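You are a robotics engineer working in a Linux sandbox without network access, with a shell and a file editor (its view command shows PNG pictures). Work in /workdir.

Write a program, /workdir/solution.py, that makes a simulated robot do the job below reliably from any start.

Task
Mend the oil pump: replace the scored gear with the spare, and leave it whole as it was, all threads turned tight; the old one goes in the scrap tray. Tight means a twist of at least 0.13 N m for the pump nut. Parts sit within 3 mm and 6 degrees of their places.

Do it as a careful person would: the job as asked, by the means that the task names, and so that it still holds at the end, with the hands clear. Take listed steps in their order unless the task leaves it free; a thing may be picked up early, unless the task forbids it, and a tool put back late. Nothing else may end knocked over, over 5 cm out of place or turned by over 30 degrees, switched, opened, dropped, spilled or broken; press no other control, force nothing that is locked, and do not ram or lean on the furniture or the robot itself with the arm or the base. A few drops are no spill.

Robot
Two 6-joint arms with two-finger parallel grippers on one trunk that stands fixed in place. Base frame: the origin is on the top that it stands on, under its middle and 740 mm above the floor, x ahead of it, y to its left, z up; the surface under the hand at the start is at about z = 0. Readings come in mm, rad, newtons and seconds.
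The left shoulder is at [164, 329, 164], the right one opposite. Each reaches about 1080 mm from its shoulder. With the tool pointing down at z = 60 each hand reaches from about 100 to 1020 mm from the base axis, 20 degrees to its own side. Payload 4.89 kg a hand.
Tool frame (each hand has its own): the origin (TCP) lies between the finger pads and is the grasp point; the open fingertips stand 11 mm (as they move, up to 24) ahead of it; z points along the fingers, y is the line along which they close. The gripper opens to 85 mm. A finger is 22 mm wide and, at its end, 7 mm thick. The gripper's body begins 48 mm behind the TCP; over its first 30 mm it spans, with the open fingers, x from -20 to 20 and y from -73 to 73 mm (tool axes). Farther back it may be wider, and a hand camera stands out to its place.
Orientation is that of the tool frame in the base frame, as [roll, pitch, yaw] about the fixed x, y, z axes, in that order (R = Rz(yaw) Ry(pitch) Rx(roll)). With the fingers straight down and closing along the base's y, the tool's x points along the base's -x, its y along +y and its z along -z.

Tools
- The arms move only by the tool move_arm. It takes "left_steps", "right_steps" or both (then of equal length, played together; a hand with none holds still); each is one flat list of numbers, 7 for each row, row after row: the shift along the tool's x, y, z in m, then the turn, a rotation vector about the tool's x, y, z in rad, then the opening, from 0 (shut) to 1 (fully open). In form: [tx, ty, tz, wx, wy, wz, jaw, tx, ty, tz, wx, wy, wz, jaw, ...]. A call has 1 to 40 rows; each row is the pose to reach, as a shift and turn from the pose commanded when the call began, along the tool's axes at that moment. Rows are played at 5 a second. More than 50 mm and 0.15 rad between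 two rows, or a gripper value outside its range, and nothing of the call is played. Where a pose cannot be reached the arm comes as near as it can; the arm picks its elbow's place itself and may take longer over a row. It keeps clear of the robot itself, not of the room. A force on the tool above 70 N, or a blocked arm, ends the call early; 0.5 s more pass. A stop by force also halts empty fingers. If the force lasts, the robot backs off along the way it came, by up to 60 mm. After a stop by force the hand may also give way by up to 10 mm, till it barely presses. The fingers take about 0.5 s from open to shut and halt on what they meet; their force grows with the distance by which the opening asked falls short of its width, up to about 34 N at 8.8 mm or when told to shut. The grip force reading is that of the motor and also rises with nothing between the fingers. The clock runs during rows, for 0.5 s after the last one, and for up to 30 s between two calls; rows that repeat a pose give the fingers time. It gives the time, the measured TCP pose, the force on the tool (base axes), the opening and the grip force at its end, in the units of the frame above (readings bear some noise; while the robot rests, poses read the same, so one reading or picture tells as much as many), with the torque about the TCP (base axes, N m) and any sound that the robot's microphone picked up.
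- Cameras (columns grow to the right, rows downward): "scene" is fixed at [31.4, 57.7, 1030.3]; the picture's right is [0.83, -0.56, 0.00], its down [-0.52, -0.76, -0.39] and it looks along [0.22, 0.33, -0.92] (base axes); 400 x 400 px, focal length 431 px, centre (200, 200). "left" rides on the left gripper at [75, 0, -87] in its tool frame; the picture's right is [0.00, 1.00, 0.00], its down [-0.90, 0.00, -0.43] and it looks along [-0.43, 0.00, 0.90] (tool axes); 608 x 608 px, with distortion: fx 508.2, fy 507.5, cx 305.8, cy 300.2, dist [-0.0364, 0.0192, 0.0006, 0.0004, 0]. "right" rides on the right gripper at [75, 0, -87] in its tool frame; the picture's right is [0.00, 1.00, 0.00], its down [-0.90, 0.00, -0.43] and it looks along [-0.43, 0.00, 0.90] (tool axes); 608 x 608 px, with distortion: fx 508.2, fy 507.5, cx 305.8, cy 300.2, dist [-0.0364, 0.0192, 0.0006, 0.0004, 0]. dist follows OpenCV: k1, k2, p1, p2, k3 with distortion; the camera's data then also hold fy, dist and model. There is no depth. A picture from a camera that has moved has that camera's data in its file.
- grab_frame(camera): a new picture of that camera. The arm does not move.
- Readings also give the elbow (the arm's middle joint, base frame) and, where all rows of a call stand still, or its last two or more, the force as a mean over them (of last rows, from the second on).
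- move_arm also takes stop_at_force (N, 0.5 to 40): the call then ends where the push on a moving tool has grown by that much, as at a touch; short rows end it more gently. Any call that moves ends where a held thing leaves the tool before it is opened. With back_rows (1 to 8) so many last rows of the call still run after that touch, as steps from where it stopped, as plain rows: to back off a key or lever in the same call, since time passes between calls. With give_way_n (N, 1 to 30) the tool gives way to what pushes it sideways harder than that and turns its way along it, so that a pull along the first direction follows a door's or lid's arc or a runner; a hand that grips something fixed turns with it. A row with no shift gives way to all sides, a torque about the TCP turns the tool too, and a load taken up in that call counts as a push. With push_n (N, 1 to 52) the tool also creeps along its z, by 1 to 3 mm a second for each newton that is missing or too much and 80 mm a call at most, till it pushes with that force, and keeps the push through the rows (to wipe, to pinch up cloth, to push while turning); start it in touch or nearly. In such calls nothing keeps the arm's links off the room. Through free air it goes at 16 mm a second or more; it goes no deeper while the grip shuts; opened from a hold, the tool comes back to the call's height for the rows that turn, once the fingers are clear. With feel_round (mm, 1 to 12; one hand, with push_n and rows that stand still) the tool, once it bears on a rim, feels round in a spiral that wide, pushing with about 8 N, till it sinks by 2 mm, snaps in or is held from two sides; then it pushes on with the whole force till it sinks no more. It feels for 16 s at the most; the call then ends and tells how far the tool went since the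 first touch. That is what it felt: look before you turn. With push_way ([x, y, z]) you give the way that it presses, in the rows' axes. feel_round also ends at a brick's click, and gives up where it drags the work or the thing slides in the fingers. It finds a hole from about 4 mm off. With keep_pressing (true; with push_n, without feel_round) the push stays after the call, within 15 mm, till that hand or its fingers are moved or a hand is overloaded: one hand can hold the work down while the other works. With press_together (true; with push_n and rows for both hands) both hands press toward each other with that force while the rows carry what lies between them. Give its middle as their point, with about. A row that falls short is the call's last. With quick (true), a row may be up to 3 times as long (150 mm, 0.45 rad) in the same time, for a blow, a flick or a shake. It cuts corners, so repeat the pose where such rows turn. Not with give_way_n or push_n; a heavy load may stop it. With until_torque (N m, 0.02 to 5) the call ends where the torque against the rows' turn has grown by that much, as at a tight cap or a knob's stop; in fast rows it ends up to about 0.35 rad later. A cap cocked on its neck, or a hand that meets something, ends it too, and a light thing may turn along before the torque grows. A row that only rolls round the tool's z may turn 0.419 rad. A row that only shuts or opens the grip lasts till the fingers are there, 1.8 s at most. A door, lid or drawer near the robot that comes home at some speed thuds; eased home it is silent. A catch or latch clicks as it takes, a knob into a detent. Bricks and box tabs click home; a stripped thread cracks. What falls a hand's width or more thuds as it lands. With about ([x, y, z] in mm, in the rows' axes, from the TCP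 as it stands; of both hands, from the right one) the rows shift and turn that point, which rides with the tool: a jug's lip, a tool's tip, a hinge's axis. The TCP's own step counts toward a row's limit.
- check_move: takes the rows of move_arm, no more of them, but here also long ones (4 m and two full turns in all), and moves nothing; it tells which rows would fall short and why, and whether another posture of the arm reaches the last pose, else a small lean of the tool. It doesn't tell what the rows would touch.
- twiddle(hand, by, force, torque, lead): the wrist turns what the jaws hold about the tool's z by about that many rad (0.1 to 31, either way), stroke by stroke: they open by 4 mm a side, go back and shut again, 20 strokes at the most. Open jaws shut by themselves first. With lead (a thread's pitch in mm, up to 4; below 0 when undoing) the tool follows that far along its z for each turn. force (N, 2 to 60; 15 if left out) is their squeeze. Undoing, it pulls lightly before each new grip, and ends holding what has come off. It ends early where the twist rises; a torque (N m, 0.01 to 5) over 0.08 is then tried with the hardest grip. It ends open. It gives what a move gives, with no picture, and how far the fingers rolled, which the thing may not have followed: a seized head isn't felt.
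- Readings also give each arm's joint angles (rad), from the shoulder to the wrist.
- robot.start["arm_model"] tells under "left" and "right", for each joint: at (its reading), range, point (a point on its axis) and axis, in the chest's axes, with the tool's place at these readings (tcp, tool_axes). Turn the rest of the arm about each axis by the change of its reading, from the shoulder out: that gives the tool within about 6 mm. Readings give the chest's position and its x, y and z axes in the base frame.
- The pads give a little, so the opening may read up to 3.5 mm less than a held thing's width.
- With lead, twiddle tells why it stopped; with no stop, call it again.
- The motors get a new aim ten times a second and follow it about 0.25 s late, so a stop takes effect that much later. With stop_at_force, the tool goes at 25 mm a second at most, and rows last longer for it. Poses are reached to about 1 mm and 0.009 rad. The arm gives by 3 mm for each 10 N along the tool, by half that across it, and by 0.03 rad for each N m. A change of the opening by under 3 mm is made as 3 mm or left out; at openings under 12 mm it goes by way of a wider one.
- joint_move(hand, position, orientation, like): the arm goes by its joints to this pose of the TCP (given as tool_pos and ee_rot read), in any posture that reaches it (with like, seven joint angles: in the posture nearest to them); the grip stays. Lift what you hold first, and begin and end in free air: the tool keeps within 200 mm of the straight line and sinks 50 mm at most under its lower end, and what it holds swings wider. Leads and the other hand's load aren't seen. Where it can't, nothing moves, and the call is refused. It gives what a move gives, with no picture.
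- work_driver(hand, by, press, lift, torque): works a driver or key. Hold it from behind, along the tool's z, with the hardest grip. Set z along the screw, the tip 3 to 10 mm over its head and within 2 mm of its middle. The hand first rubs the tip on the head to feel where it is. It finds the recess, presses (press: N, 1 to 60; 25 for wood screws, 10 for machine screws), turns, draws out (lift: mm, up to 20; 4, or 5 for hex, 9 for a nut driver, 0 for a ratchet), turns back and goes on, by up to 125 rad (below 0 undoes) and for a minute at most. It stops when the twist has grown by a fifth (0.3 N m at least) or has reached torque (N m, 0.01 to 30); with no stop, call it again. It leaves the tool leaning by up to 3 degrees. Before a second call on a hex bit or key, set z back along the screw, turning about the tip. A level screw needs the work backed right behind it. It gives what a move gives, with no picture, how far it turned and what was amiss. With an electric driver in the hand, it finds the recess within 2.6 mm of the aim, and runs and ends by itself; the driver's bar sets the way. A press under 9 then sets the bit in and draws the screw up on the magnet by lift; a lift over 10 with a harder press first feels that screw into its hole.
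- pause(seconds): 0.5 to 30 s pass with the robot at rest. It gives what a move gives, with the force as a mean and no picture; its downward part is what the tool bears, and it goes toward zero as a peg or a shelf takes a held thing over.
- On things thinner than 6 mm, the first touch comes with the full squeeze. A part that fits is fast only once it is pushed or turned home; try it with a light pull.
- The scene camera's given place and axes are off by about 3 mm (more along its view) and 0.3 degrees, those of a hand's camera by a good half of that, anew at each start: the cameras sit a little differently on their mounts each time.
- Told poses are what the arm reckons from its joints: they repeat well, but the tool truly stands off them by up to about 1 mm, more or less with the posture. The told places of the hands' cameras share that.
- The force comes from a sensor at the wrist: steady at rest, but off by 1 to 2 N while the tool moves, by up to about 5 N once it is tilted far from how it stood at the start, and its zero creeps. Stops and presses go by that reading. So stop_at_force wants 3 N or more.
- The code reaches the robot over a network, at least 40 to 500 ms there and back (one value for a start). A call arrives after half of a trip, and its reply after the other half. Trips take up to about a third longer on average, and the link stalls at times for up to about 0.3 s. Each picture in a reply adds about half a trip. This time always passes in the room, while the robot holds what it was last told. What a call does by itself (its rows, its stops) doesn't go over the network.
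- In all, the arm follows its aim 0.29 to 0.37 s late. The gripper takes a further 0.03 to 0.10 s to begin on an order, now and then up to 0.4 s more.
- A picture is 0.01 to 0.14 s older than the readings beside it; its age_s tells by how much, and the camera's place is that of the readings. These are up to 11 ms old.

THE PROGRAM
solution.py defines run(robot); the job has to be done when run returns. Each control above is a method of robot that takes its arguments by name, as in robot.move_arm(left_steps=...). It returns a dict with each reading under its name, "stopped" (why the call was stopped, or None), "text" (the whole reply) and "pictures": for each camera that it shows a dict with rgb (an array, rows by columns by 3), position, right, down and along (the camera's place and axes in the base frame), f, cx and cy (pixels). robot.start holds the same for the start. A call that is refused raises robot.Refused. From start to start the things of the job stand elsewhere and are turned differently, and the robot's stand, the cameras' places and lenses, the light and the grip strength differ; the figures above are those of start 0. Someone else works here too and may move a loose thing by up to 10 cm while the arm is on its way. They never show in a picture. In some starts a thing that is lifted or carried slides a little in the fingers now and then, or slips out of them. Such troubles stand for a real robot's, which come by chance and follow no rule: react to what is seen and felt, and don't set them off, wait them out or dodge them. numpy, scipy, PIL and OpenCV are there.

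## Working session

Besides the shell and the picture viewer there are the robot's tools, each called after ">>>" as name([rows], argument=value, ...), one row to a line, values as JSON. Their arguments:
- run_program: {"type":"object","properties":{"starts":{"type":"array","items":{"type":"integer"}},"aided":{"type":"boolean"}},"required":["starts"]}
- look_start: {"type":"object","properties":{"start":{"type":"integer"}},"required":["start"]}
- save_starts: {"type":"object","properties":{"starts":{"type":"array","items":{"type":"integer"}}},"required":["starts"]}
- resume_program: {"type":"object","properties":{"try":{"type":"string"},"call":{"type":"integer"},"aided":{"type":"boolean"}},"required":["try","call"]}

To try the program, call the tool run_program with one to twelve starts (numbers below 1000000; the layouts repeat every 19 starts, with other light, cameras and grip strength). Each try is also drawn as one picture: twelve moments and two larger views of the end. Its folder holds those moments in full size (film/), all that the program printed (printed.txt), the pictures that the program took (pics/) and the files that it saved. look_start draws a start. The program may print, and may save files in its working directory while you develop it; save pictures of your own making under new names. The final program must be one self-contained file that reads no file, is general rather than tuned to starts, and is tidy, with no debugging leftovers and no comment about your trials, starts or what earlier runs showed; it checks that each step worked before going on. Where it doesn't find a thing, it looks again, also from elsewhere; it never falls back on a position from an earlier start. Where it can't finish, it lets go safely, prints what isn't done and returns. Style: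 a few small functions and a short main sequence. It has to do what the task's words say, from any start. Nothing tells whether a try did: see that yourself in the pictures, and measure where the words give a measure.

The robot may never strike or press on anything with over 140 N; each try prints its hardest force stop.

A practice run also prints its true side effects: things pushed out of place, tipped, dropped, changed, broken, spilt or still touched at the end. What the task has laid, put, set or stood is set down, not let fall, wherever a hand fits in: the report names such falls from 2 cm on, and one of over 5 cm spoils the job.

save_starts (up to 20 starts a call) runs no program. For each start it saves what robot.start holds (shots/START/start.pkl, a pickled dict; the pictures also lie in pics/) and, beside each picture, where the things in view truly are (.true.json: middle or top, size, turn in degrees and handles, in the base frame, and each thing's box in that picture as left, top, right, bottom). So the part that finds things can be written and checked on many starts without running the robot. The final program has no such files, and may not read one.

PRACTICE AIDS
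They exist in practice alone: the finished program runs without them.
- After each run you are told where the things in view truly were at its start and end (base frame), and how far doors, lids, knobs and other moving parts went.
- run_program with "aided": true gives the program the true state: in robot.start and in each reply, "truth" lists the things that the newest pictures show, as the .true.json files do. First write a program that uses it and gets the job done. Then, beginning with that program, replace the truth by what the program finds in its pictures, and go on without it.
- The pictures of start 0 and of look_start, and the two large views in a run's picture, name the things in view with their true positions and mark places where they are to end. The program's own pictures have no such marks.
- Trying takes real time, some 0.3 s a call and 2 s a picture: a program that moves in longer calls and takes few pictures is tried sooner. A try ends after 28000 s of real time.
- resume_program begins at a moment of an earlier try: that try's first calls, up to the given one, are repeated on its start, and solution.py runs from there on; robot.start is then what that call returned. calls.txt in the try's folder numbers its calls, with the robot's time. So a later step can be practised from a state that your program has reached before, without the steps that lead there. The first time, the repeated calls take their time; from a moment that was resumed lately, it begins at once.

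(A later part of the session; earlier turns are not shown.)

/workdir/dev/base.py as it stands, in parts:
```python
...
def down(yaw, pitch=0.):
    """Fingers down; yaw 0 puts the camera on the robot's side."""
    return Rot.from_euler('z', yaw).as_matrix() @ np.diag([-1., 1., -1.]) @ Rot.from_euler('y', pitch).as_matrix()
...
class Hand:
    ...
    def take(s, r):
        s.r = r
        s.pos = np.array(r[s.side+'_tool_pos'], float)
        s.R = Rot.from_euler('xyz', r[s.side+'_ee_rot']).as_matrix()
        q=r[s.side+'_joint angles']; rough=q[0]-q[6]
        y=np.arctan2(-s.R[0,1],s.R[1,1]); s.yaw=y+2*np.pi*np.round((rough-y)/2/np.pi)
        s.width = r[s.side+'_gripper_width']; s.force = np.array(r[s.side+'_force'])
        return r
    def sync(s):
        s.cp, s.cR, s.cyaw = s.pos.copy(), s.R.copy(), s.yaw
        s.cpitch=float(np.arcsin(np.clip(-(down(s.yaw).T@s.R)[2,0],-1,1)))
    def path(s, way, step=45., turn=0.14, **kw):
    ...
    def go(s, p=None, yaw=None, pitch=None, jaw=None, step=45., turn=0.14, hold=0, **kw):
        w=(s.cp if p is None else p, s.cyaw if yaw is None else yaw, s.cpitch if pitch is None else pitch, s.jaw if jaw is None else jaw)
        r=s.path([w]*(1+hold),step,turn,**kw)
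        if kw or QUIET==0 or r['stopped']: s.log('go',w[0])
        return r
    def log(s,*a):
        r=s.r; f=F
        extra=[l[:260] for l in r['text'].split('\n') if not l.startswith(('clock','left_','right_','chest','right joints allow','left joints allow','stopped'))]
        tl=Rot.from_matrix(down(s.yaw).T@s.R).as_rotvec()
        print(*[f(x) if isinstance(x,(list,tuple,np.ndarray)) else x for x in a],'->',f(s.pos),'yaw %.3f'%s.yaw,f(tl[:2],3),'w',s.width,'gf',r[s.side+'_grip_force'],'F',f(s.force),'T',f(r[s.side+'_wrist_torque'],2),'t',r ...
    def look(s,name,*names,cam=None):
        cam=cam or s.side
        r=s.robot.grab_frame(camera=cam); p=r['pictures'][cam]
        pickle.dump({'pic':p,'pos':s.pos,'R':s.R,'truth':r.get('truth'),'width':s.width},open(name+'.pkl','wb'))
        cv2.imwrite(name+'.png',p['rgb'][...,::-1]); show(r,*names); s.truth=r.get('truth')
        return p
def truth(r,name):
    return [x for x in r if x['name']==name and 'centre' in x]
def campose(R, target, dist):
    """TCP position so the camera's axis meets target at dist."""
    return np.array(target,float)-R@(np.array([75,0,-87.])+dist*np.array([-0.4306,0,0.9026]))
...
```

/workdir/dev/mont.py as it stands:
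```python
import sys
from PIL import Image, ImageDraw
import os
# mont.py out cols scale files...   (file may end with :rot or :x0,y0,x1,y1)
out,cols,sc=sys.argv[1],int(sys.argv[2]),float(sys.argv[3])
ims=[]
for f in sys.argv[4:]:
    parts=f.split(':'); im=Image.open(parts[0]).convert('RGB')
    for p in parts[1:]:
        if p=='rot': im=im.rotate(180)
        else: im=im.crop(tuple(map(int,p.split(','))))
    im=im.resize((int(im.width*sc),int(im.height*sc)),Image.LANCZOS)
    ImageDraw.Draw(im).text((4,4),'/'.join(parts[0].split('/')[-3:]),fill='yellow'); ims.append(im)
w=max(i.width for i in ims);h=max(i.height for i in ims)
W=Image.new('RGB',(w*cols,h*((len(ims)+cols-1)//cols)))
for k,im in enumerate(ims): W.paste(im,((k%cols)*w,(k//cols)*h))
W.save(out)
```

View /workdir/pics/m.png

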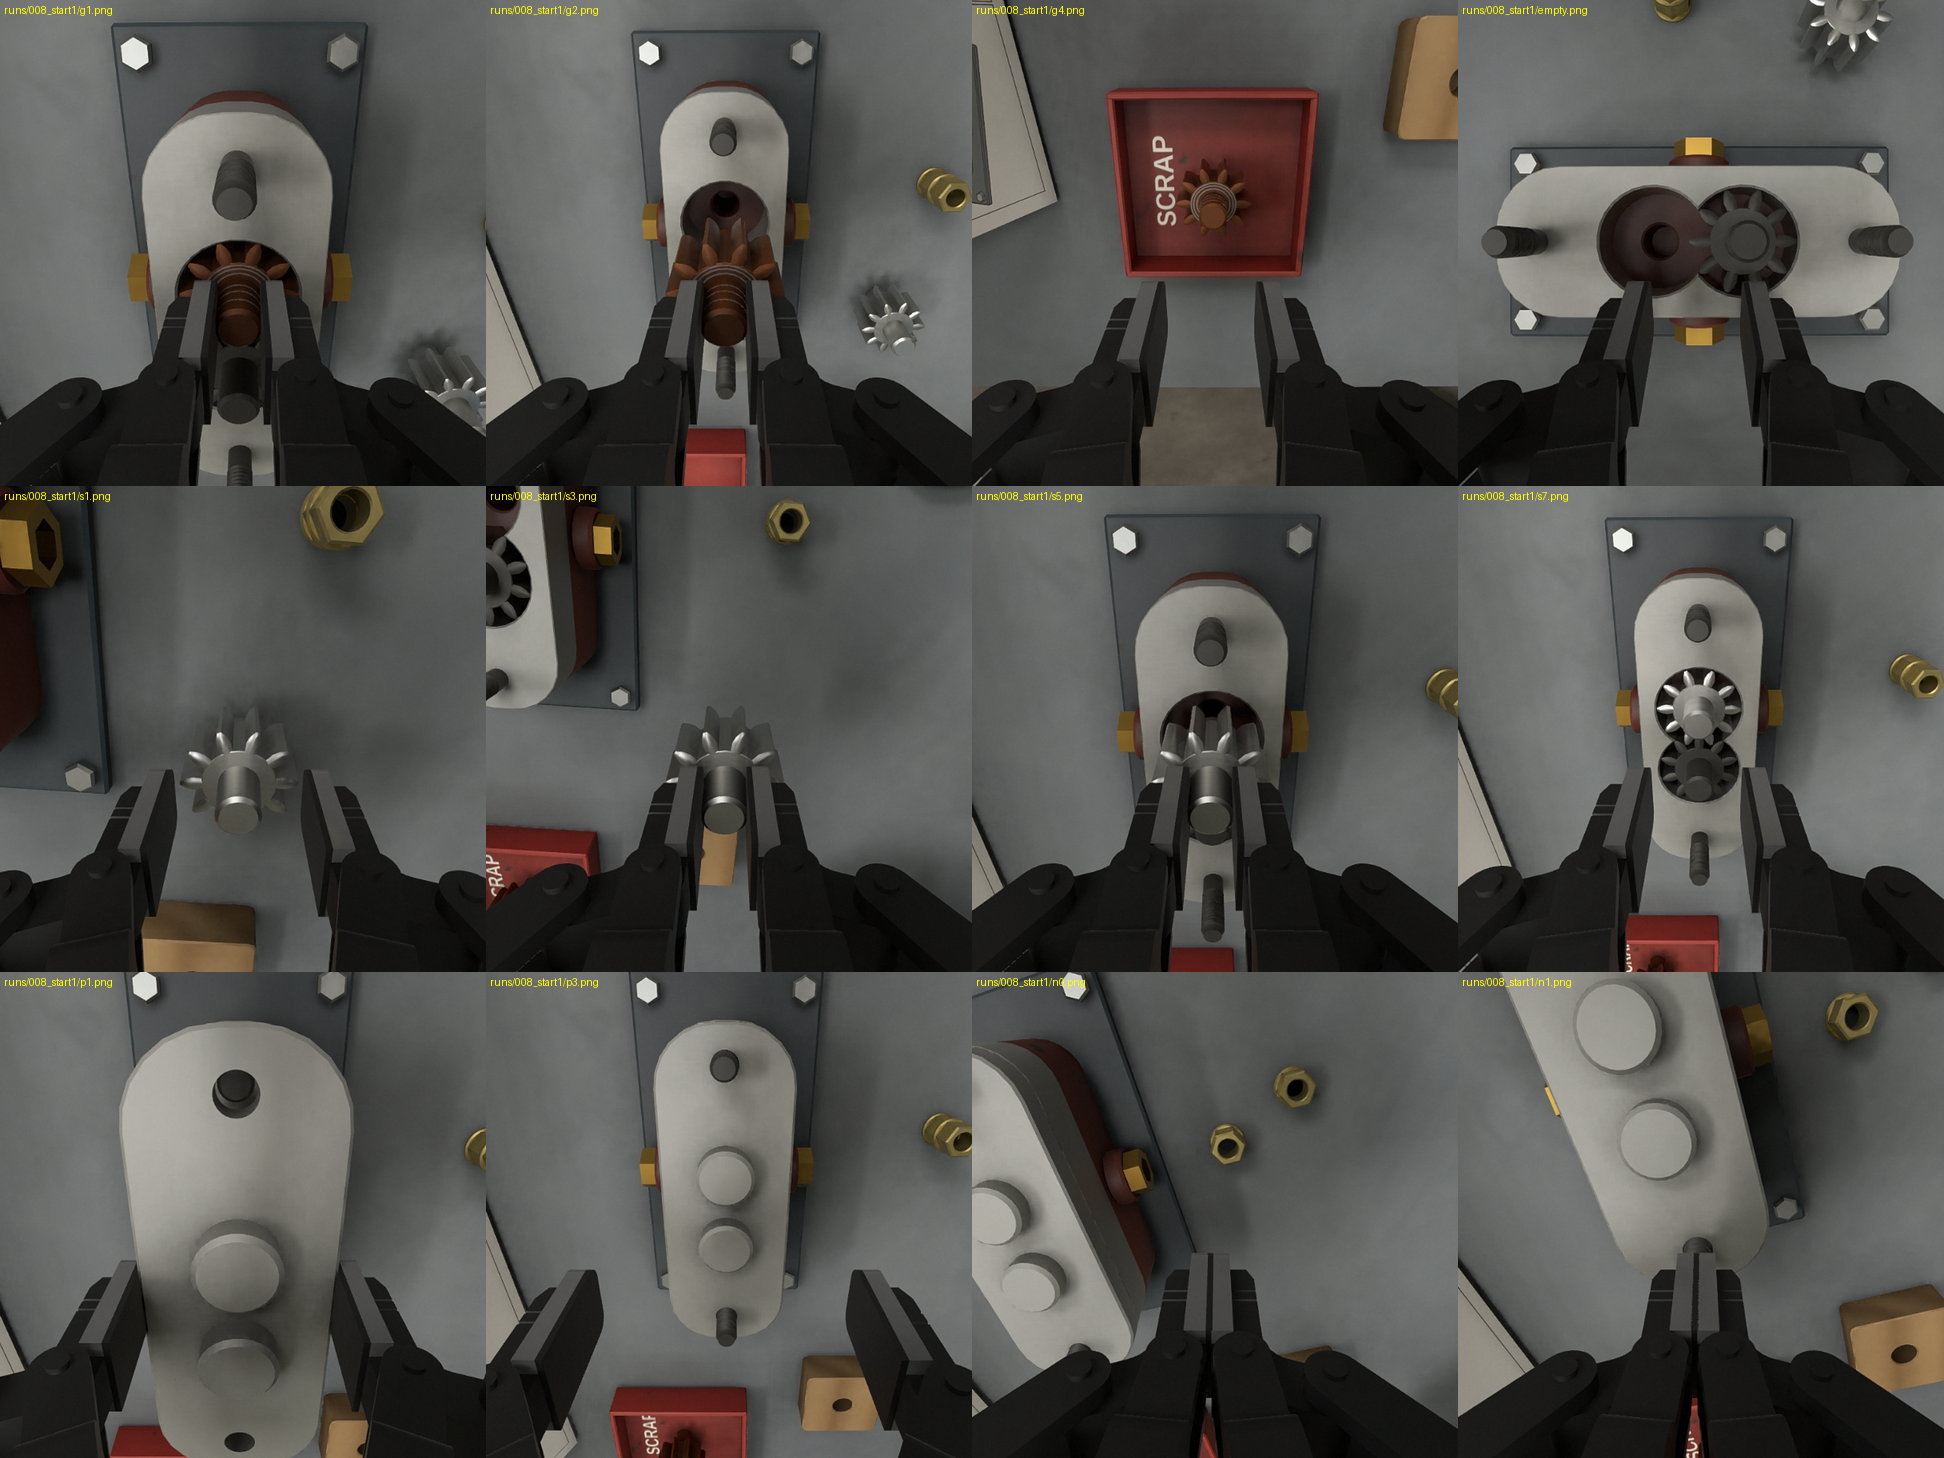

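```bash
cd /workdir; tail -1 runs/008_start1/calls.txt; cat > dev/e7.py <<'EOF'
def run(robot):
    h=Hand(robot,'right')
    P=np.array([350,55,0.])
    h.go(h.cp+[0,0,40],jaw=40)
    for k,(S,N) in enumerate([([262,60],P+[0,60,0]),([220,41],P+[0,-60,0])]):
        h.go([*S,150],yaw=0,pitch=0,jaw=40); h.go([*S,28],step=25); h.go(jaw=0,hold=3); h.log('grip')
        h.go([*S,140],step=25); h.go(N+[0,0,140]); h.go(yaw=np.pi,turn=0.4); h.look('n0','nut')
        if h.width<10: return
        h.go(N+[0,0,130]); h.go(N+[0,0,110],step=1.5,stop_at_force=4); h.look('n1','nut')
        if k==0:
            z=h.pos[2]-1
            for j in range(9):
                A=np.pi/3*5
                z-=1.5*A/2/np.pi
                h.go([*N[:2],z],yaw=np.pi-A,turn=0.4 if j<6 else 0.14,until_torque=0.12); st=h.r['stopped']
                if j==0:
                    h.go(h.cp+[0,0,2.5],hold=2); h.log('pull');h.go(h.cp-[0,0,2.5])
                h.look('t','nut')
                if st: break
                h.go(jaw=28,hold=1); h.go(yaw=np.pi,turn=0.4); h.go(jaw=0,hold=2)
            h.take(robot.twiddle(hand='right',by=3,lead=1.5,force=30,torque=0.2)); h.sync(); h.log('tw'); h.look('t','nut')
        else:
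            for j in range(3):
                h.take(robot.twiddle(hand='right',by=31,lead=1.5,force=30,torque=0.2)); h.sync(); h.log('tw'); h.look('t','nut')
                if h.r['stopped']: print(h.r['stopped']); break
        h.jaw=30; h.go(h.cp+[0,0,40],pitch=0)
EOF
cat dev/base.py dev/e7.py > solution.py
```

```text
225 513.0 s grab_frame
```

>>> resume_program(try="runs/008_start1", call=225, aided=true)

```text
start 1: the program ran to its end; ended at 533 s after 8 calls; force stops 0; side effects: none; picture: runs/009_start1/film.png
truly, at the start (base frame, mm): spare middle [245.0, 124.0, 29.0], turned 112.0 degrees; pump end plate middle [350.0, 55.0, 81.0], turned -90.0 degrees; scrap tray top [390.0, 315.0, 4.0], turned -90.0 degrees; leaflet middle [603.0, 126.0, 133.0], turned -85.0 degrees; scrap tray middle [390.0, 315.0, 13.0], turned -90.0 degrees; leaflet middle [589.0, -375.0, 133.0], turned -90.0 degrees; starter motor middle [949.0, -111.0, 182.0], turned -100.0 degrees; outlet holder middle [255.0, -190.0, 40.0], turned -90.0 degrees
truly, at the end (base frame, mm): pump end plate middle [350.0, 56.0, 81.0], turned -90.0 degrees; pump nut middle [220.0, 41.0, 8.0], turned 89.0 degrees; pump nut middle [285.0, 173.0, 8.0], turned 150.0 degrees; scored gear middle [390.0, 315.0, 33.0], turned -72.0 degrees; scrap tray top [390.0, 315.0, 4.0], turned -90.0 degrees; gear block middle [260.0, 255.0, 12.0], turned -90.0 degrees; scrap tray middle [390.0, 315.0, 13.0], turned -90.0 degrees; leaflet middle [603.0, 126.0, 133.0], turned -85.0 degrees; outlet holder middle [255.0, -190.0, 40.0], turned -90.0 degrees; outlet holder middle [255.0, -265.0, 40.0], turned -90.0 degrees
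grip -> (261.7 59.4 28.3) yaw -0.000 (0.006 0.002) w 0.0 gf 16.8 F (-0.1 -0.4 -0.4) T (0.06 -0.02 -0.02) t 527.9 
      T pump nut [220.0, 41.0, 8.0] [21.0, 21.0, 15.0] 89.0 0 [0.0, 15.0]
      T pump nut [285.0, 173.0, 8.0] [21.0, 21.0, 15.0] 150.0 0 [0.0, 15.0]
```

```bash
cd /workdir; d=$(ls -d runs/* | tail -1); head -32 $d/printed.txt | cut -c1-250
```

```text
grip -> (261.7 59.4 28.3) yaw -0.000 (0.006 0.002) w 0.0 gf 16.8 F (-0.1 -0.4 -0.4) T (0.06 -0.02 -0.02) t 527.9 
      T pump nut [220.0, 41.0, 8.0] [21.0, 21.0, 15.0] 89.0 0 [0.0, 15.0]
      T pump nut [285.0, 173.0, 8.0] [21.0, 21.0, 15.0] 150.0 0 [0.0, 15.0]
```

```bash
cd /workdir; python3 - <<'EOF'
s=open('dev/e7.py').read()
s=s.replace("""    for k,(S,N) in enumerate([([262,60],P+[0,60,0]),([220,41],P+[0,-60,0])]):
        h.go([*S,150],yaw=0,pitch=0,jaw=40); h.go([*S,28],step=25); h.go(jaw=0,hold=3); h.log('grip')
        h.go([*S,140],step=25); h.go(N+[0,0,140]); h.go(yaw=np.pi,turn=0.4); h.look('n0','nut')
        if h.width<10: return
""","""    for k,N in enumerate([P+[0,60,0],P+[0,-60,0]]):
      for attempt in range(4):
        h.go([280,100,280],yaw=0,pitch=0.3,jaw=60); h.look('s','nut')
        t=[t for t in truth(h.truth,'pump nut') if t['centre'][2]<40][0]; S=t['centre'][:2]
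        h.go([*S,150],yaw=np.radians((t['yaw']+90+30)%60-30),pitch=0,jaw=40); h.go([*S,28],step=25); h.go(jaw=0,hold=3); h.log('grip')
        h.go([*S,140],step=25); h.go(N+[0,0,140]); h.go(yaw=np.pi,turn=0.4); h.look('n0','nut')
        if h.width>10: break
      if 1:
""")
open('dev/e7.py','w').write(s)
EOF
cat dev/base.py dev/e7.py > solution.py
```

```text
(no output)
```

>>> resume_program(try="runs/008_start1", call=225, aided=true)

```text
start 1: the program ran to its end; ended at 803 s after 74 calls; force stops 0; side effects: none; picture: runs/010_start1/film.png
truly, at the start (base frame, mm): spare middle [245.0, 124.0, 29.0], turned 112.0 degrees; pump end plate middle [350.0, 55.0, 81.0], turned -90.0 degrees; scrap tray top [390.0, 315.0, 4.0], turned -90.0 degrees; leaflet middle [603.0, 126.0, 133.0], turned -85.0 degrees; scrap tray middle [390.0, 315.0, 13.0], turned -90.0 degrees; leaflet middle [589.0, -375.0, 133.0], turned -90.0 degrees; starter motor middle [949.0, -111.0, 182.0], turned -100.0 degrees; outlet holder middle [255.0, -190.0, 40.0], turned -90.0 degrees
truly, at the end (base frame, mm): pump end plate middle [350.0, 56.0, 81.0], turned -90.0 degrees; pump nut middle [350.0, -5.0, 90.0], turned -39.0 degrees; scored gear middle [390.0, 315.0, 33.0], turned -72.0 degrees; scrap tray top [390.0, 315.0, 4.0], turned -90.0 degrees; outlet holder middle [255.0, -190.0, 40.0], turned -90.0 degrees; leaflet middle [603.0, 126.0, 133.0], turned -85.0 degrees; outlet holder middle [255.0, -265.0, 40.0], turned -90.0 degrees; gear block middle [260.0, 255.0, 12.0], turned -90.0 degrees; scrap tray middle [390.0, 315.0, 13.0], turned -90.0 degrees; outlet holder middle [255.0, -340.0, 40.0], turned -90.0 degrees; leaflet middle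 [589.0, -375.0, 133.0], turned -90.0 degrees; breather cap middle [255.0, -415.0, 10.0], turned -90.0 degrees
0.1 -4.1 -0.2) T (0.09 -0.03 0.01) t 596.6 
      T pump nut [350.0, 115.0, 92.0] [21.0, 21.0, 15.0] -90.0 0 [84.0, 99.0]
      T pump nut [285.0, 173.0, 8.0] [21.0, 21.0, 15.0] 150.0 0 [0.0, 15.0]
go (350.0 115.0 110.2) -> (349.9 114.5 110.7) yaw -2.089 (-0.000 -0.000) w 16.8 gf 22.8 F (0.2 -3.3 0.3) T (-0.03 0.01 0.02) t 611.5 
      T pump nut [350.0, 115.0, 90.0] [21.0, 21.0, 15.0] -30.0 0 [83.0, 98.0]
      T pump nut [285.0, 173.0, 8.0] [21.0, 21.0, 15.0] 150.0 0 [0.0, 15.0]
go (350.0 115.0 108.9) -> (350.0 115.0 110.5) yaw 2.037 (-0.001 0.000) w 17.3 gf 23.0 F (-0.4 0.6 -0.7) T (-0.10 -0.03 -0.26) t 620.5 STOP stopped in row 10 : the torque grew by the amount asked; the commanded pose is now the mea
      T pump nut [350.0, 115.0, 90.0] [21.0, 21.0, 15.0] -94.0 0 [83.0, 98.0]
tw -> (350.0 115.1 110.5) yaw 1.985 (0.000 0.000) w 26.4 gf 0.1 F (0.4 -0.1 0.1) T (0.00 0.06 -0.01) t 632.2 STOP the twist at the wrist rose to the torque asked for fingers rolled: 0.0 strokes: 2
      T pump nut [350.0, 115.0, 90.0] [21.0, 21.0, 15.0] -95.0 0 [83.0, 98.0]
      T pump nut [350.0, 115.0, 90.0] [21.0, 21.0, 15.0] -95.0 0 [83.0, 98.0]
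      T pump nut [285.0, 173.0, 8.0] [21.0, 21.0, 15.0] 150.0 0 [0.0, 15.0]
grip -> (285.2 173.2 28.2) yaw -0.002 (0.002 0.000) w 16.8 gf 22.9 F (0.1 -0.7 -0.2) T (0.09 0.03 -0.01) t 643.4 
      T pump nut [350.0, -5.0, 119.0] [21.0, 21.0, 15.0] -31.0 0 [112.0, 127.0]
go (350.0 -5.0 110.0) -> (349.9 -5.1 120.0) yaw 3.144 (-0.002 0.000) w 16.8 gf 22.6 F (0.0 -0.5 0.2) T (0.04 -0.02 0.00) t 652.6 STOP stopped in row 9 : the force on the tool changed by as much as was asked; the commanded po
      T pump nut [350.0, -5.0, 99.0] [21.0, 21.0, 15.0] -30.0 0 [92.0, 107.0]
tw -> (350.0 -5.2 113.9) yaw -1.919 (-0.002 -0.012) w 26.4 gf 0.1 F (-0.3 0.2 0.0) T (-0.03 -0.03 -0.01) t 717.2  fingers rolled: 20.769 strokes: 7
      T pump nut [350.0, -5.0, 94.0] [21.0, 21.0, 15.0] -140.0 0 [87.0, 102.0]
tw -> (350.1 -5.0 109.9) yaw -1.917 (0.011 -0.002) w 26.4 gf 0.0 F (-0.2 0.0 -0.2) T (0.01 -0.04 -0.01) t 778.4  fingers rolled: 15.708 strokes: 6
      T pump nut [350.0, -5.0, 90.0] [21.0, 21.0, 15.0] 40.0 0 [83.0, 98.0]
tw -> (349.4 -4.9 109.2) yaw -0.170 (0.002 0.009) w 26.4 gf 0.2 F (-0.2 -0.4 0.1) T (0.04 -0.03 -0.01) t 801.4 STOP the twist at the wrist rose to the torque asked for fingers rolled: 1.379 strokes: 3
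      T pump nut [350.0, -5.0, 90.0] [21.0, 21.0, 15.0] -39.0 0 [83.0, 98.0]
the twist at the wrist rose to the torque asked for
```

```bash
cd /workdir; d=$(ls -d runs/* | tail -1); head -22 $d/printed.txt | cut -c1-250
```

```text
      T pump nut [220.0, 41.0, 8.0] [21.0, 21.0, 15.0] 89.0 0 [0.0, 15.0]
      T pump nut [285.0, 173.0, 8.0] [21.0, 21.0, 15.0] 150.0 0 [0.0, 15.0]
grip -> (220.1 40.4 28.1) yaw -0.016 (0.002 0.000) w 16.8 gf 22.9 F (0.1 -0.3 -0.5) T (0.05 0.01 -0.01) t 529.6 
      T pump nut [350.0, 115.0, 120.0] [21.0, 21.0, 15.0] -90.0 0 [112.0, 127.0]
      T pump nut [285.0, 173.0, 8.0] [21.0, 21.0, 15.0] 150.0 0 [0.0, 15.0]
go (350.0 115.0 110.0) -> (350.2 115.0 119.9) yaw 3.140 (-0.004 0.004) w 16.8 gf 23.2 F (0.9 -0.2 0.5) T (-0.05 0.11 -0.03) t 538.8 STOP stopped in row 9 : the force on the tool changed by as much as was asked; the commanded po
      T pump nut [350.0, 115.0, 99.0] [21.0, 21.0, 15.0] -90.0 0 [92.0, 107.0]
      T pump nut [285.0, 173.0, 8.0] [21.0, 21.0, 15.0] 150.0 0 [0.0, 15.0]
go (350.0 115.0 117.7) -> (350.4 114.7 118.4) yaw -2.089 (0.004 0.005) w 16.8 gf 23.0 F (-0.7 0.2 2.2) T (-0.07 -0.10 0.01) t 542.9 
pull -> (350.4 114.7 118.5) yaw -2.089 (0.004 0.005) w 16.8 gf 22.6 F (0.2 0.7 -6.7) T (-0.01 -0.05 -0.03) t 544.3 
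      T pump nut [350.0, 115.0, 98.0] [21.0, 21.0, 15.0] -30.0 0 [90.0, 105.0]
      T pump nut [285.0, 173.0, 8.0] [21.0, 21.0, 15.0] 150.0 0 [0.0, 15.0]
go (350.0 115.0 116.4) -> (350.2 114.6 116.4) yaw -2.091 (-0.002 0.004) w 16.8 gf 23.1 F (0.1 0.2 -0.4) T (-0.07 0.04 0.00) t 555.5 
      T pump nut [350.0, 115.0, 97.0] [21.0, 21.0, 15.0] 30.0 0 [89.0, 104.0]
      T pump nut [285.0, 173.0, 8.0] [21.0, 21.0, 15.0] 150.0 0 [0.0, 15.0]
go (350.0 115.0 115.2) -> (350.1 114.6 114.9) yaw -2.097 (0.001 -0.002) w 16.8 gf 22.9 F (-0.3 -3.2 0.4) T (-0.08 -0.06 -0.01) t 565.6 
      T pump nut [350.0, 115.0, 95.0] [21.0, 21.0, 15.0] 90.0 0 [88.0, 103.0]
      T pump nut [285.0, 173.0, 8.0] [21.0, 21.0, 15.0] 150.0 0 [0.0, 15.0]
go (350.0 115.0 113.9) -> (349.9 114.4 114.1) yaw -2.093 (-0.000 0.000) w 16.8 gf 23.3 F (0.4 -3.8 0.7) T (-0.14 0.02 0.01) t 575.6 
      T pump nut [350.0, 115.0, 94.0] [21.0, 21.0, 15.0] 150.0 0 [87.0, 102.0]
      T pump nut [285.0, 173.0, 8.0] [21.0, 21.0, 15.0] 150.0 0 [0.0, 15.0]
go (350.0 115.0 112.7) -> (349.9 114.4 112.5) yaw -2.091 (-0.002 0.000) w 16.8 gf 22.5 F (-0.8 -3.9 -0.1) T (0.05 -0.09 0.01) t 586.5 
```

```bash
cd /workdir; cat > dev/e8.py <<'EOF'
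def run(robot):
    L=Hand(robot,'left'); h=Hand(robot,'right')
    base=np.array([60,420.])
    d=L.pos[:2]-base; a0=np.arctan2(d[1],d[0]); r0=np.hypot(*d)
    L.cyaw=0.
    way=[([*L.pos[:2],420],0,0,85)]
    for k in range(1,13):
        a=a0+(2.2-a0)*k/12; r=r0+(380-r0)*k/12
        way.append(([*(base+r*np.array([np.cos(a),np.sin(a)])),420],a-a0,0,85))
    L.path(way[:7]); L.log('mid'); L.look('L0'); L.path(way[7:]); L.log('park'); print(L.r['left_joint angles'],L.r['left_elbow']); L.look('L1'); L.look('S1',cam='scene')
    h.go([*h.pos[:2],420]); h.go([300,150,420],pitch=0.445); h.look('sv')
    h.go([300,150,200],pitch=0)
    for yaw in (0,1.57):
      print('yaw',yaw)
      for x in (40,80,120,160,200,260):
        line=''
        for y in (-100,-40,20,80,140,200,260,320,380,440):
            rows=[]
            for p in ([250,y,200],[x,y,200],[x,y,30]):
                rows+=[*(h.cR.T@(np.array(p)-h.cp)/1000),*Rot.from_matrix(h.cR.T@down(yaw)).as_rotvec(),0.5]
            r=robot.check_move(right_steps=[float(v) for v in rows])
            t=r['text']
            if (x,y,yaw) in((260,140,0),(80,200,0),(40,380,0),(80,20,0)): print(x,y,t[:400],[k for k in r])
            line+=' .' if 'short' not in t else ' X'
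        print(x,line)
EOF
cat dev/base.py dev/e8.py > solution.py
```

```text
(no output)
```

>>> run_program(starts=[0], aided=true)

```text
start 0: the program ran to its end; ended at 35 s after 129 calls; force stops 0; side effects: none; picture: runs/011_start0/film.png
truly, at the start (base frame, mm): pump end plate middle [300.0, 105.0, 81.0], turned -90.0 degrees; pump nut middle [300.0, 165.0, 90.0], turned -90.0 degrees; pump nut middle [300.0, 45.0, 90.0], turned -90.0 degrees; scrap tray top [340.0, 365.0, 4.0], turned -90.0 degrees; leaflet middle [571.0, 225.0, 133.0], turned -86.0 degrees; scrap tray middle [340.0, 365.0, 13.0], turned -90.0 degrees
truly, at the end (base frame, mm): spare middle [92.0, 253.0, 29.0], turned 96.0 degrees; pump end plate middle [300.0, 105.0, 81.0], turned -90.0 degrees; pump nut middle [300.0, 165.0, 90.0], turned -90.0 degrees; pump nut middle [300.0, 45.0, 90.0], turned -90.0 degrees; scrap tray top [340.0, 365.0, 4.0], turned -90.0 degrees; gear block middle [210.0, 305.0, 12.0], turned -90.0 degrees; scrap tray middle [340.0, 365.0, 13.0], turned -90.0 degrees; leaflet middle [571.0, 225.0, 133.0], turned -86.0 degrees
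mid -> (148.4 771.6 419.9) yaw 0.871 (0.002 -0.003) w 85.2 gf 0.1 F (0.7 -0.4 0.1) T (0.06 0.08 0.00) t 3.4 
park -> (-163.7 727.4 420.0) yaw -4.528 (0.002 0.000) w 85.2 gf 0.1 F (0.6 0.3 0.0) T (-0.05 0.08 0.00) t 6.9 
[-2.56, -0.3, 0.0, 1.634, 1.333, 1.569, -0.806] [168.9, 357.1, 569.9]
yaw 0
40 380 right hand would fall short: row 1, 2, 3 (row 1: the arm would meet the other arm; short by 22.0 mm and 0.0 rad; no clear posture reaches the last pose from here) ['stopped', 'text', 'right hand would fall short', 'truth', 'pictures']
40  . X X X X . X X X X
80 20 right hand would fall short: row 3 (row 3: the arm would meet the robot's body; short by 110.0 mm and 0.0 rad; no clear posture reaches the last pose from here; it does with the tool turned by [-0.262, 0.0, 0.0] rad about the base axes) ['stopped', 'text', 'right hand would fall short', 'truth', 'pictures']
80 200 every row is in reach ['stopped', 'text', 'every row is in reach', 'truth', 'pictures']
80  . . X . . . X X X X
120  . . . . . . X X X X
160  . . . . . . . X X X
200  . . . . . . . . X X
260 140 every row is in reach ['stopped', 'text', 'every row is in reach', 'truth', 'pictures']
260  . . . . . . . . X X
yaw 1.57
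40  . X X . X . . X X X
80  . X X . . . . X X X
120  . . . . . . . X X X
160  . . . . . . . X X X
200  . . . . . . . . X X
260  . . . . . . . . X X
```

```bash
cd /workdir; d=$(ls -d runs/* | tail -1); head -8 $d/printed.txt | cut -c1-450;  python3 dev/mont.py pics/m.png 4 0.8 $d/L0.png $d/L1.png $d/S1.png $d/sv.png
```

```text
mid -> (148.4 771.6 419.9) yaw 0.871 (0.002 -0.003) w 85.2 gf 0.1 F (0.7 -0.4 0.1) T (0.06 0.08 0.00) t 3.4 
park -> (-163.7 727.4 420.0) yaw -4.528 (0.002 0.000) w 85.2 gf 0.1 F (0.6 0.3 0.0) T (-0.05 0.08 0.00) t 6.9 
[-2.56, -0.3, 0.0, 1.634, 1.333, 1.569, -0.806] [168.9, 357.1, 569.9]
yaw 0
40 380 right hand would fall short: row 1, 2, 3 (row 1: the arm would meet the other arm; short by 22.0 mm and 0.0 rad; no clear posture reaches the last pose from here) ['stopped', 'text', 'right hand would fall short', 'truth', 'pictures']
40  . X X X X . X X X X
80 20 right hand would fall short: row 3 (row 3: the arm would meet the robot's body; short by 110.0 mm and 0.0 rad; no clear posture reaches the last pose from here; it does with the tool turned by [-0.262, 0.0, 0.0] rad about the base axes) ['stopped', 'text', 'right hand would fall short', 'truth', 'pictures']
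80 200 every row is in reach ['stopped', 'text', 'every row is in reach', 'truth', 'pictures']
```

View /workdir/pics/m.png

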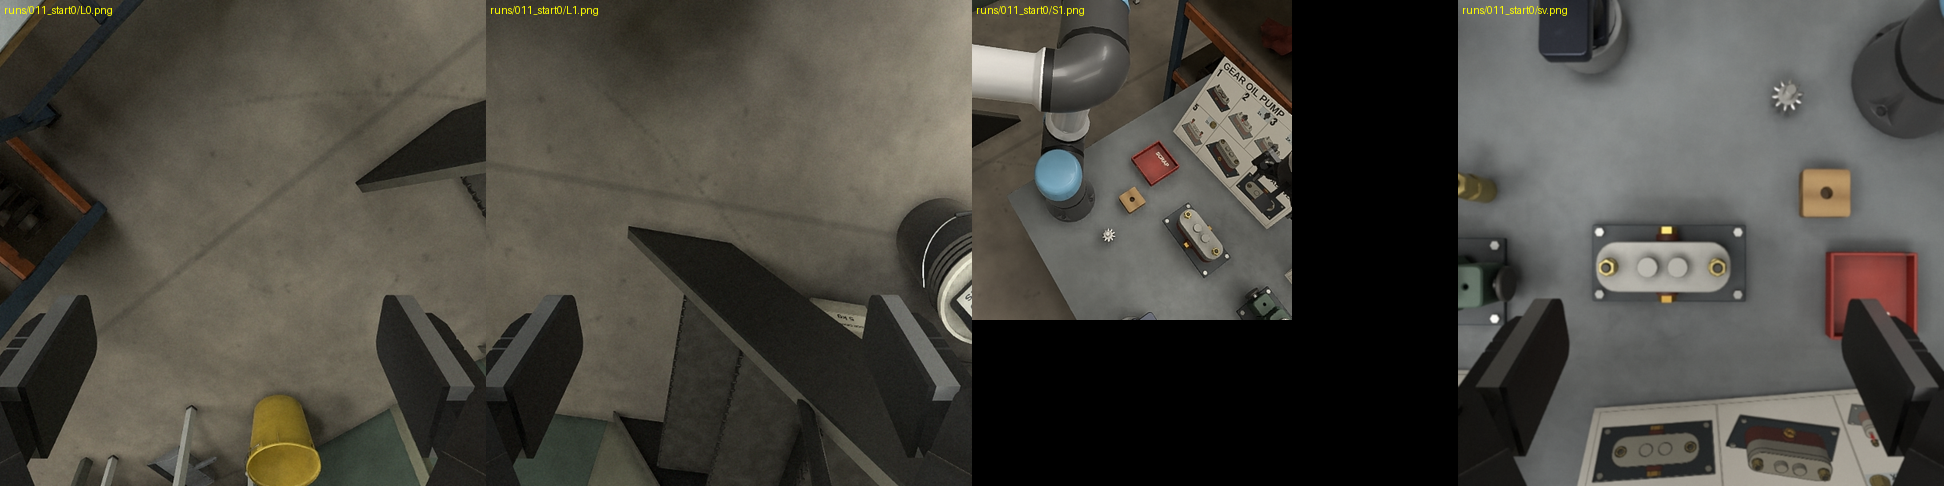

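```bash
cd /workdir; python3 - <<'EOF'
import pickle,numpy as np
def ray(n,u,v):
    p=pickle.load(open(f'runs/011_start0/{n}.pkl','rb'))['pic']
    d=p['along']+p['right']*(u-p['cx'])/p['f']+p['down']*(v-p['cy'])/p['f']; return p['position'],d/np.linalg.norm(d)
A=0;b=0
for o,d in (ray('L0',357/.8,184/.8),ray('L1',(628-486)/.8,229/.8)):
    M=np.eye(3)-np.outer(d,d);A=A+M;b=b+M@o
print(np.linalg.solve(A,b))
EOF
sed -i 's/a=a0+(2.2-a0)\*k\/12; r=r0+(380-r0)\*k\/12/a=a0+(2.1-a0)*k\/12; r=r0+(560-r0)*k\/12/; s/for yaw in (0,1.57):/for yaw in (0,1.57,3.14,-1.57):/; s/for x in (40,80,120,160,200,260):/for x in (60,100,140,200,260):/; s/for y in (-100,-40,20,80,140,200,260,320,380,440):/for y in (80,140,200,260,320,380,440):/; s/if (x,y,yaw) in.*/if "short" in t and x==100: print(x,y,t[28:130])/' dev/e8.py; sed -i 's/for p in (\[250,y,200\],\[x,y,200\],\[x,y,30\]):/for p,yy in (([250,y,200],yaw\/2),([x,y,200],yaw),([x,y,30],yaw)):/; s/h.cR.T@down(yaw)/h.cR.T@down(yy)/' dev/e8.py;  cat dev/base.py dev/e8.py > solution.py
```

```text
[  81.56263265 1237.63412435 -707.02676145]
```

>>> run_program(starts=[18], aided=true)

```text
start 18: the program ran to its end; ended at 24 s after 149 calls; force stops 0; side effects: none; picture: runs/012_start18/film.png
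truly, at the start (base frame, mm): pump end plate middle [350.0, 55.0, 81.0], turned -90.0 degrees; pump nut middle [350.0, 115.0, 90.0], turned -90.0 degrees; pump nut middle [350.0, -5.0, 90.0], turned -90.0 degrees; scrap tray top [374.0, 226.0, 4.0], turned -161.0 degrees; leaflet middle [601.0, 216.0, 133.0], turned -98.0 degrees; leaflet middle [589.0, -375.0, 133.0], turned -90.0 degrees
truly, at the end (base frame, mm): spare middle [180.0, 319.0, 29.0], turned 167.0 degrees; pump end plate middle [350.0, 55.0, 81.0], turned -90.0 degrees; pump nut middle [350.0, 115.0, 90.0], turned -90.0 degrees; pump nut middle [350.0, -5.0, 90.0], turned -90.0 degrees; scrap tray top [374.0, 226.0, 4.0], turned -161.0 degrees; gear block middle [260.0, 255.0, 12.0], turned -90.0 degrees; scrap tray middle [374.0, 226.0, 13.0], turned -161.0 degrees; leaflet middle [601.0, 216.0, 133.0], turned -98.0 degrees
mid -> (271.0 905.2 419.9) yaw 0.941 (0.001 -0.000) w 85.2 gf 0.0 F (0.0 -0.6 0.5) T (0.08 -0.03 0.00) t 4.4 
park -> (-222.3 903.0 420.0) yaw -4.411 (0.002 -0.000) w 85.2 gf 0.2 F (0.1 0.3 0.1) T (-0.05 0.01 0.01) t 7.9 
[-2.342, 0.14, 0.0, 1.234, 1.372, 1.569, -0.469] [23.9, 466.8, 584.9]
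yaw 0
60  . . . X X X X
100 260  row 3 (row 3: the arm would meet the robot's body; short by 13.0 mm and 0.0 rad; no clear posture rea
100 320  row 2, 3 (row 2: the arm would meet the other arm; short by 40.0 mm and 0.0 rad; no clear posture rea
100 380  row 2, 3 (row 2: the arm would meet the other arm; short by 115.0 mm and 0.0 rad; no clear posture re
100 440  row 1, 2, 3 (row 1: the arm would meet the other arm; short by 8.0 mm and 0.0 rad; no clear posture r
100  . . . X X X X
140  . . . . X X X
200  . . . . . X X
260  . . . . . . X
yaw 1.57
60  . . . . X X X
100 320  row 3 (row 3: the arm would meet the other arm; short by 124.0 mm and 0.0 rad; no clear posture reach
100 380  row 2, 3 (row 2: the arm would meet the other arm; short by 102.0 mm and 0.524 rad; no clear posture 
100 440  row 1, 2, 3 (row 1: the arm would meet the other arm; short by 40.0 mm and 0.105 rad; no clear postur
100  . . . . X X X
140  . . . . X X X
200  . . . . . X X
260  . . . . . . X
yaw 3.14
60  . . . X X X X
100 260  row 3 (row 3: the arm would meet the robot's body; short by 13.0 mm and 0.0 rad; no clear posture rea
100 320  row 2, 3 (row 2: the arm would meet the other arm; short by 26.0 mm and 0.262 rad; no clear posture r
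100 380  row 2, 3 (row 2: the arm would meet the other arm; short by 58.0 mm and 0.611 rad; no clear posture r
100 440  row 1, 2, 3 (row 1: the arm would meet the other arm; short by 14.0 mm and 0.07 rad; no clear posture
100  . . . X X X X
140  . . . . X X X
200  . . . . . X X
260  . . . . . . X
yaw -1.57
60  . . . X X X X
100 260  row 3 (row 3: the arm would meet the other arm; short by 76.0 mm and 0.0 rad; no clear posture reache
100 320  row 3 (row 3: the arm would meet the other arm; short by 145.0 mm and 0.0 rad; no clear posture reach
100 380  row 2, 3 (row 2: the arm would meet the other arm; short by 78.0 mm and 0.401 rad; no clear posture r
100 440  row 1, 2, 3 (row 1: the arm would meet the other arm; short by 17.0 mm and 0.052 rad; no clear postur
100  . . . X X X X
140  . . . . X X X
200  . . . . . X X
260  . . . . . . X
```

```bash
cd /workdir; cat > dev/e9.py <<'EOF'
def park(robot):
    L=Hand(robot,'left')
    base=np.array([60,420.])
    d=L.pos[:2]-base; a0=np.arctan2(d[1],d[0]); r0=np.hypot(*d)
    L.cyaw=0.
    way=[([*L.pos[:2],420],0,0,85)]
    for k in range(1,13):
        a=a0+(2.1-a0)*k/12; r=r0+(560-r0)*k/12
        way.append(([*(base+r*np.array([np.cos(a),np.sin(a)])),420],a-a0,0,85))
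    L.path(way)
def run(robot):
    park(robot); h=Hand(robot,'right')
    h.go([*h.pos[:2],420]); h.go([290,160,420],pitch=0.445,hold=1); h.look('sv0')
    P=np.array(truth(h.truth,'pump end plate')[0]['centre'])*[1,1,0]
    h.go([370,260,360],hold=1); h.look('sv1')
    h.go([300,20,360],hold=1); h.look('sv2')
    T={t['name']:t for t in h.truth if 'centre' in t}
    print({k:(v['centre'],v.get('yaw')) for k,v in T.items() if k in('spare','scrap tray','gear block','pump end plate')})
    h.go(P+[0,0,230],pitch=0,hold=1); h.look('c0')
    h.go(P+[0,0,150],yaw=np.pi/2,hold=1); h.look('c1')
    h.go(P+[0,0,160],yaw=np.pi,hold=1); h.look('c2')
    h.go(P+[0,0,160],yaw=0,hold=1); h.look('c3')
    h.go(P+[0,0,150],yaw=-np.pi/2,hold=1); h.look('c4')
    S=np.array(T['spare']['centre'])*[1,1,0]
    h.go(S+[0,0,160],yaw=0 if S[0]>200 else 1.3); h.go(S+[0,0,110],hold=1); h.look('s0')
EOF
cat dev/base.py dev/e9.py > solution.py
cat > dev/e10.py <<'EOF'
def run(robot):
    h=Hand(robot,'right'); h.look('x')
    S=np.array(truth(h.truth,'spare')[0]['centre'])*[1,1,0]
    h.go(S+[0,0,110],jaw=40); h.go(S+[0,0,68],step=15); h.go(jaw=0,hold=3); h.go(S+[0,0,120]); h.look('held','spare')
    h.go([180,60,90],yaw=0); h.go([180,60,62],pitch=0.6); h.go(jaw=60,hold=3); h.go([180,60,180],pitch=0,jaw=85);  h.look('l0','spare')
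    S=np.array(truth(h.truth,'spare')[0]['centre'])
    h.go(campose(down(0,0.445),S,170),pitch=0.445,hold=1); h.look('l1','spare')
    h.go(S+[0,0,80],pitch=0,hold=1); h.look('l2')
    h.go(S+[0,0,80],yaw=np.pi/2,hold=1); h.look('l3')
    h.go([290,160,420],yaw=0,pitch=0.445,hold=1); h.look('sv0')
EOF
```

```text
(no output)
```

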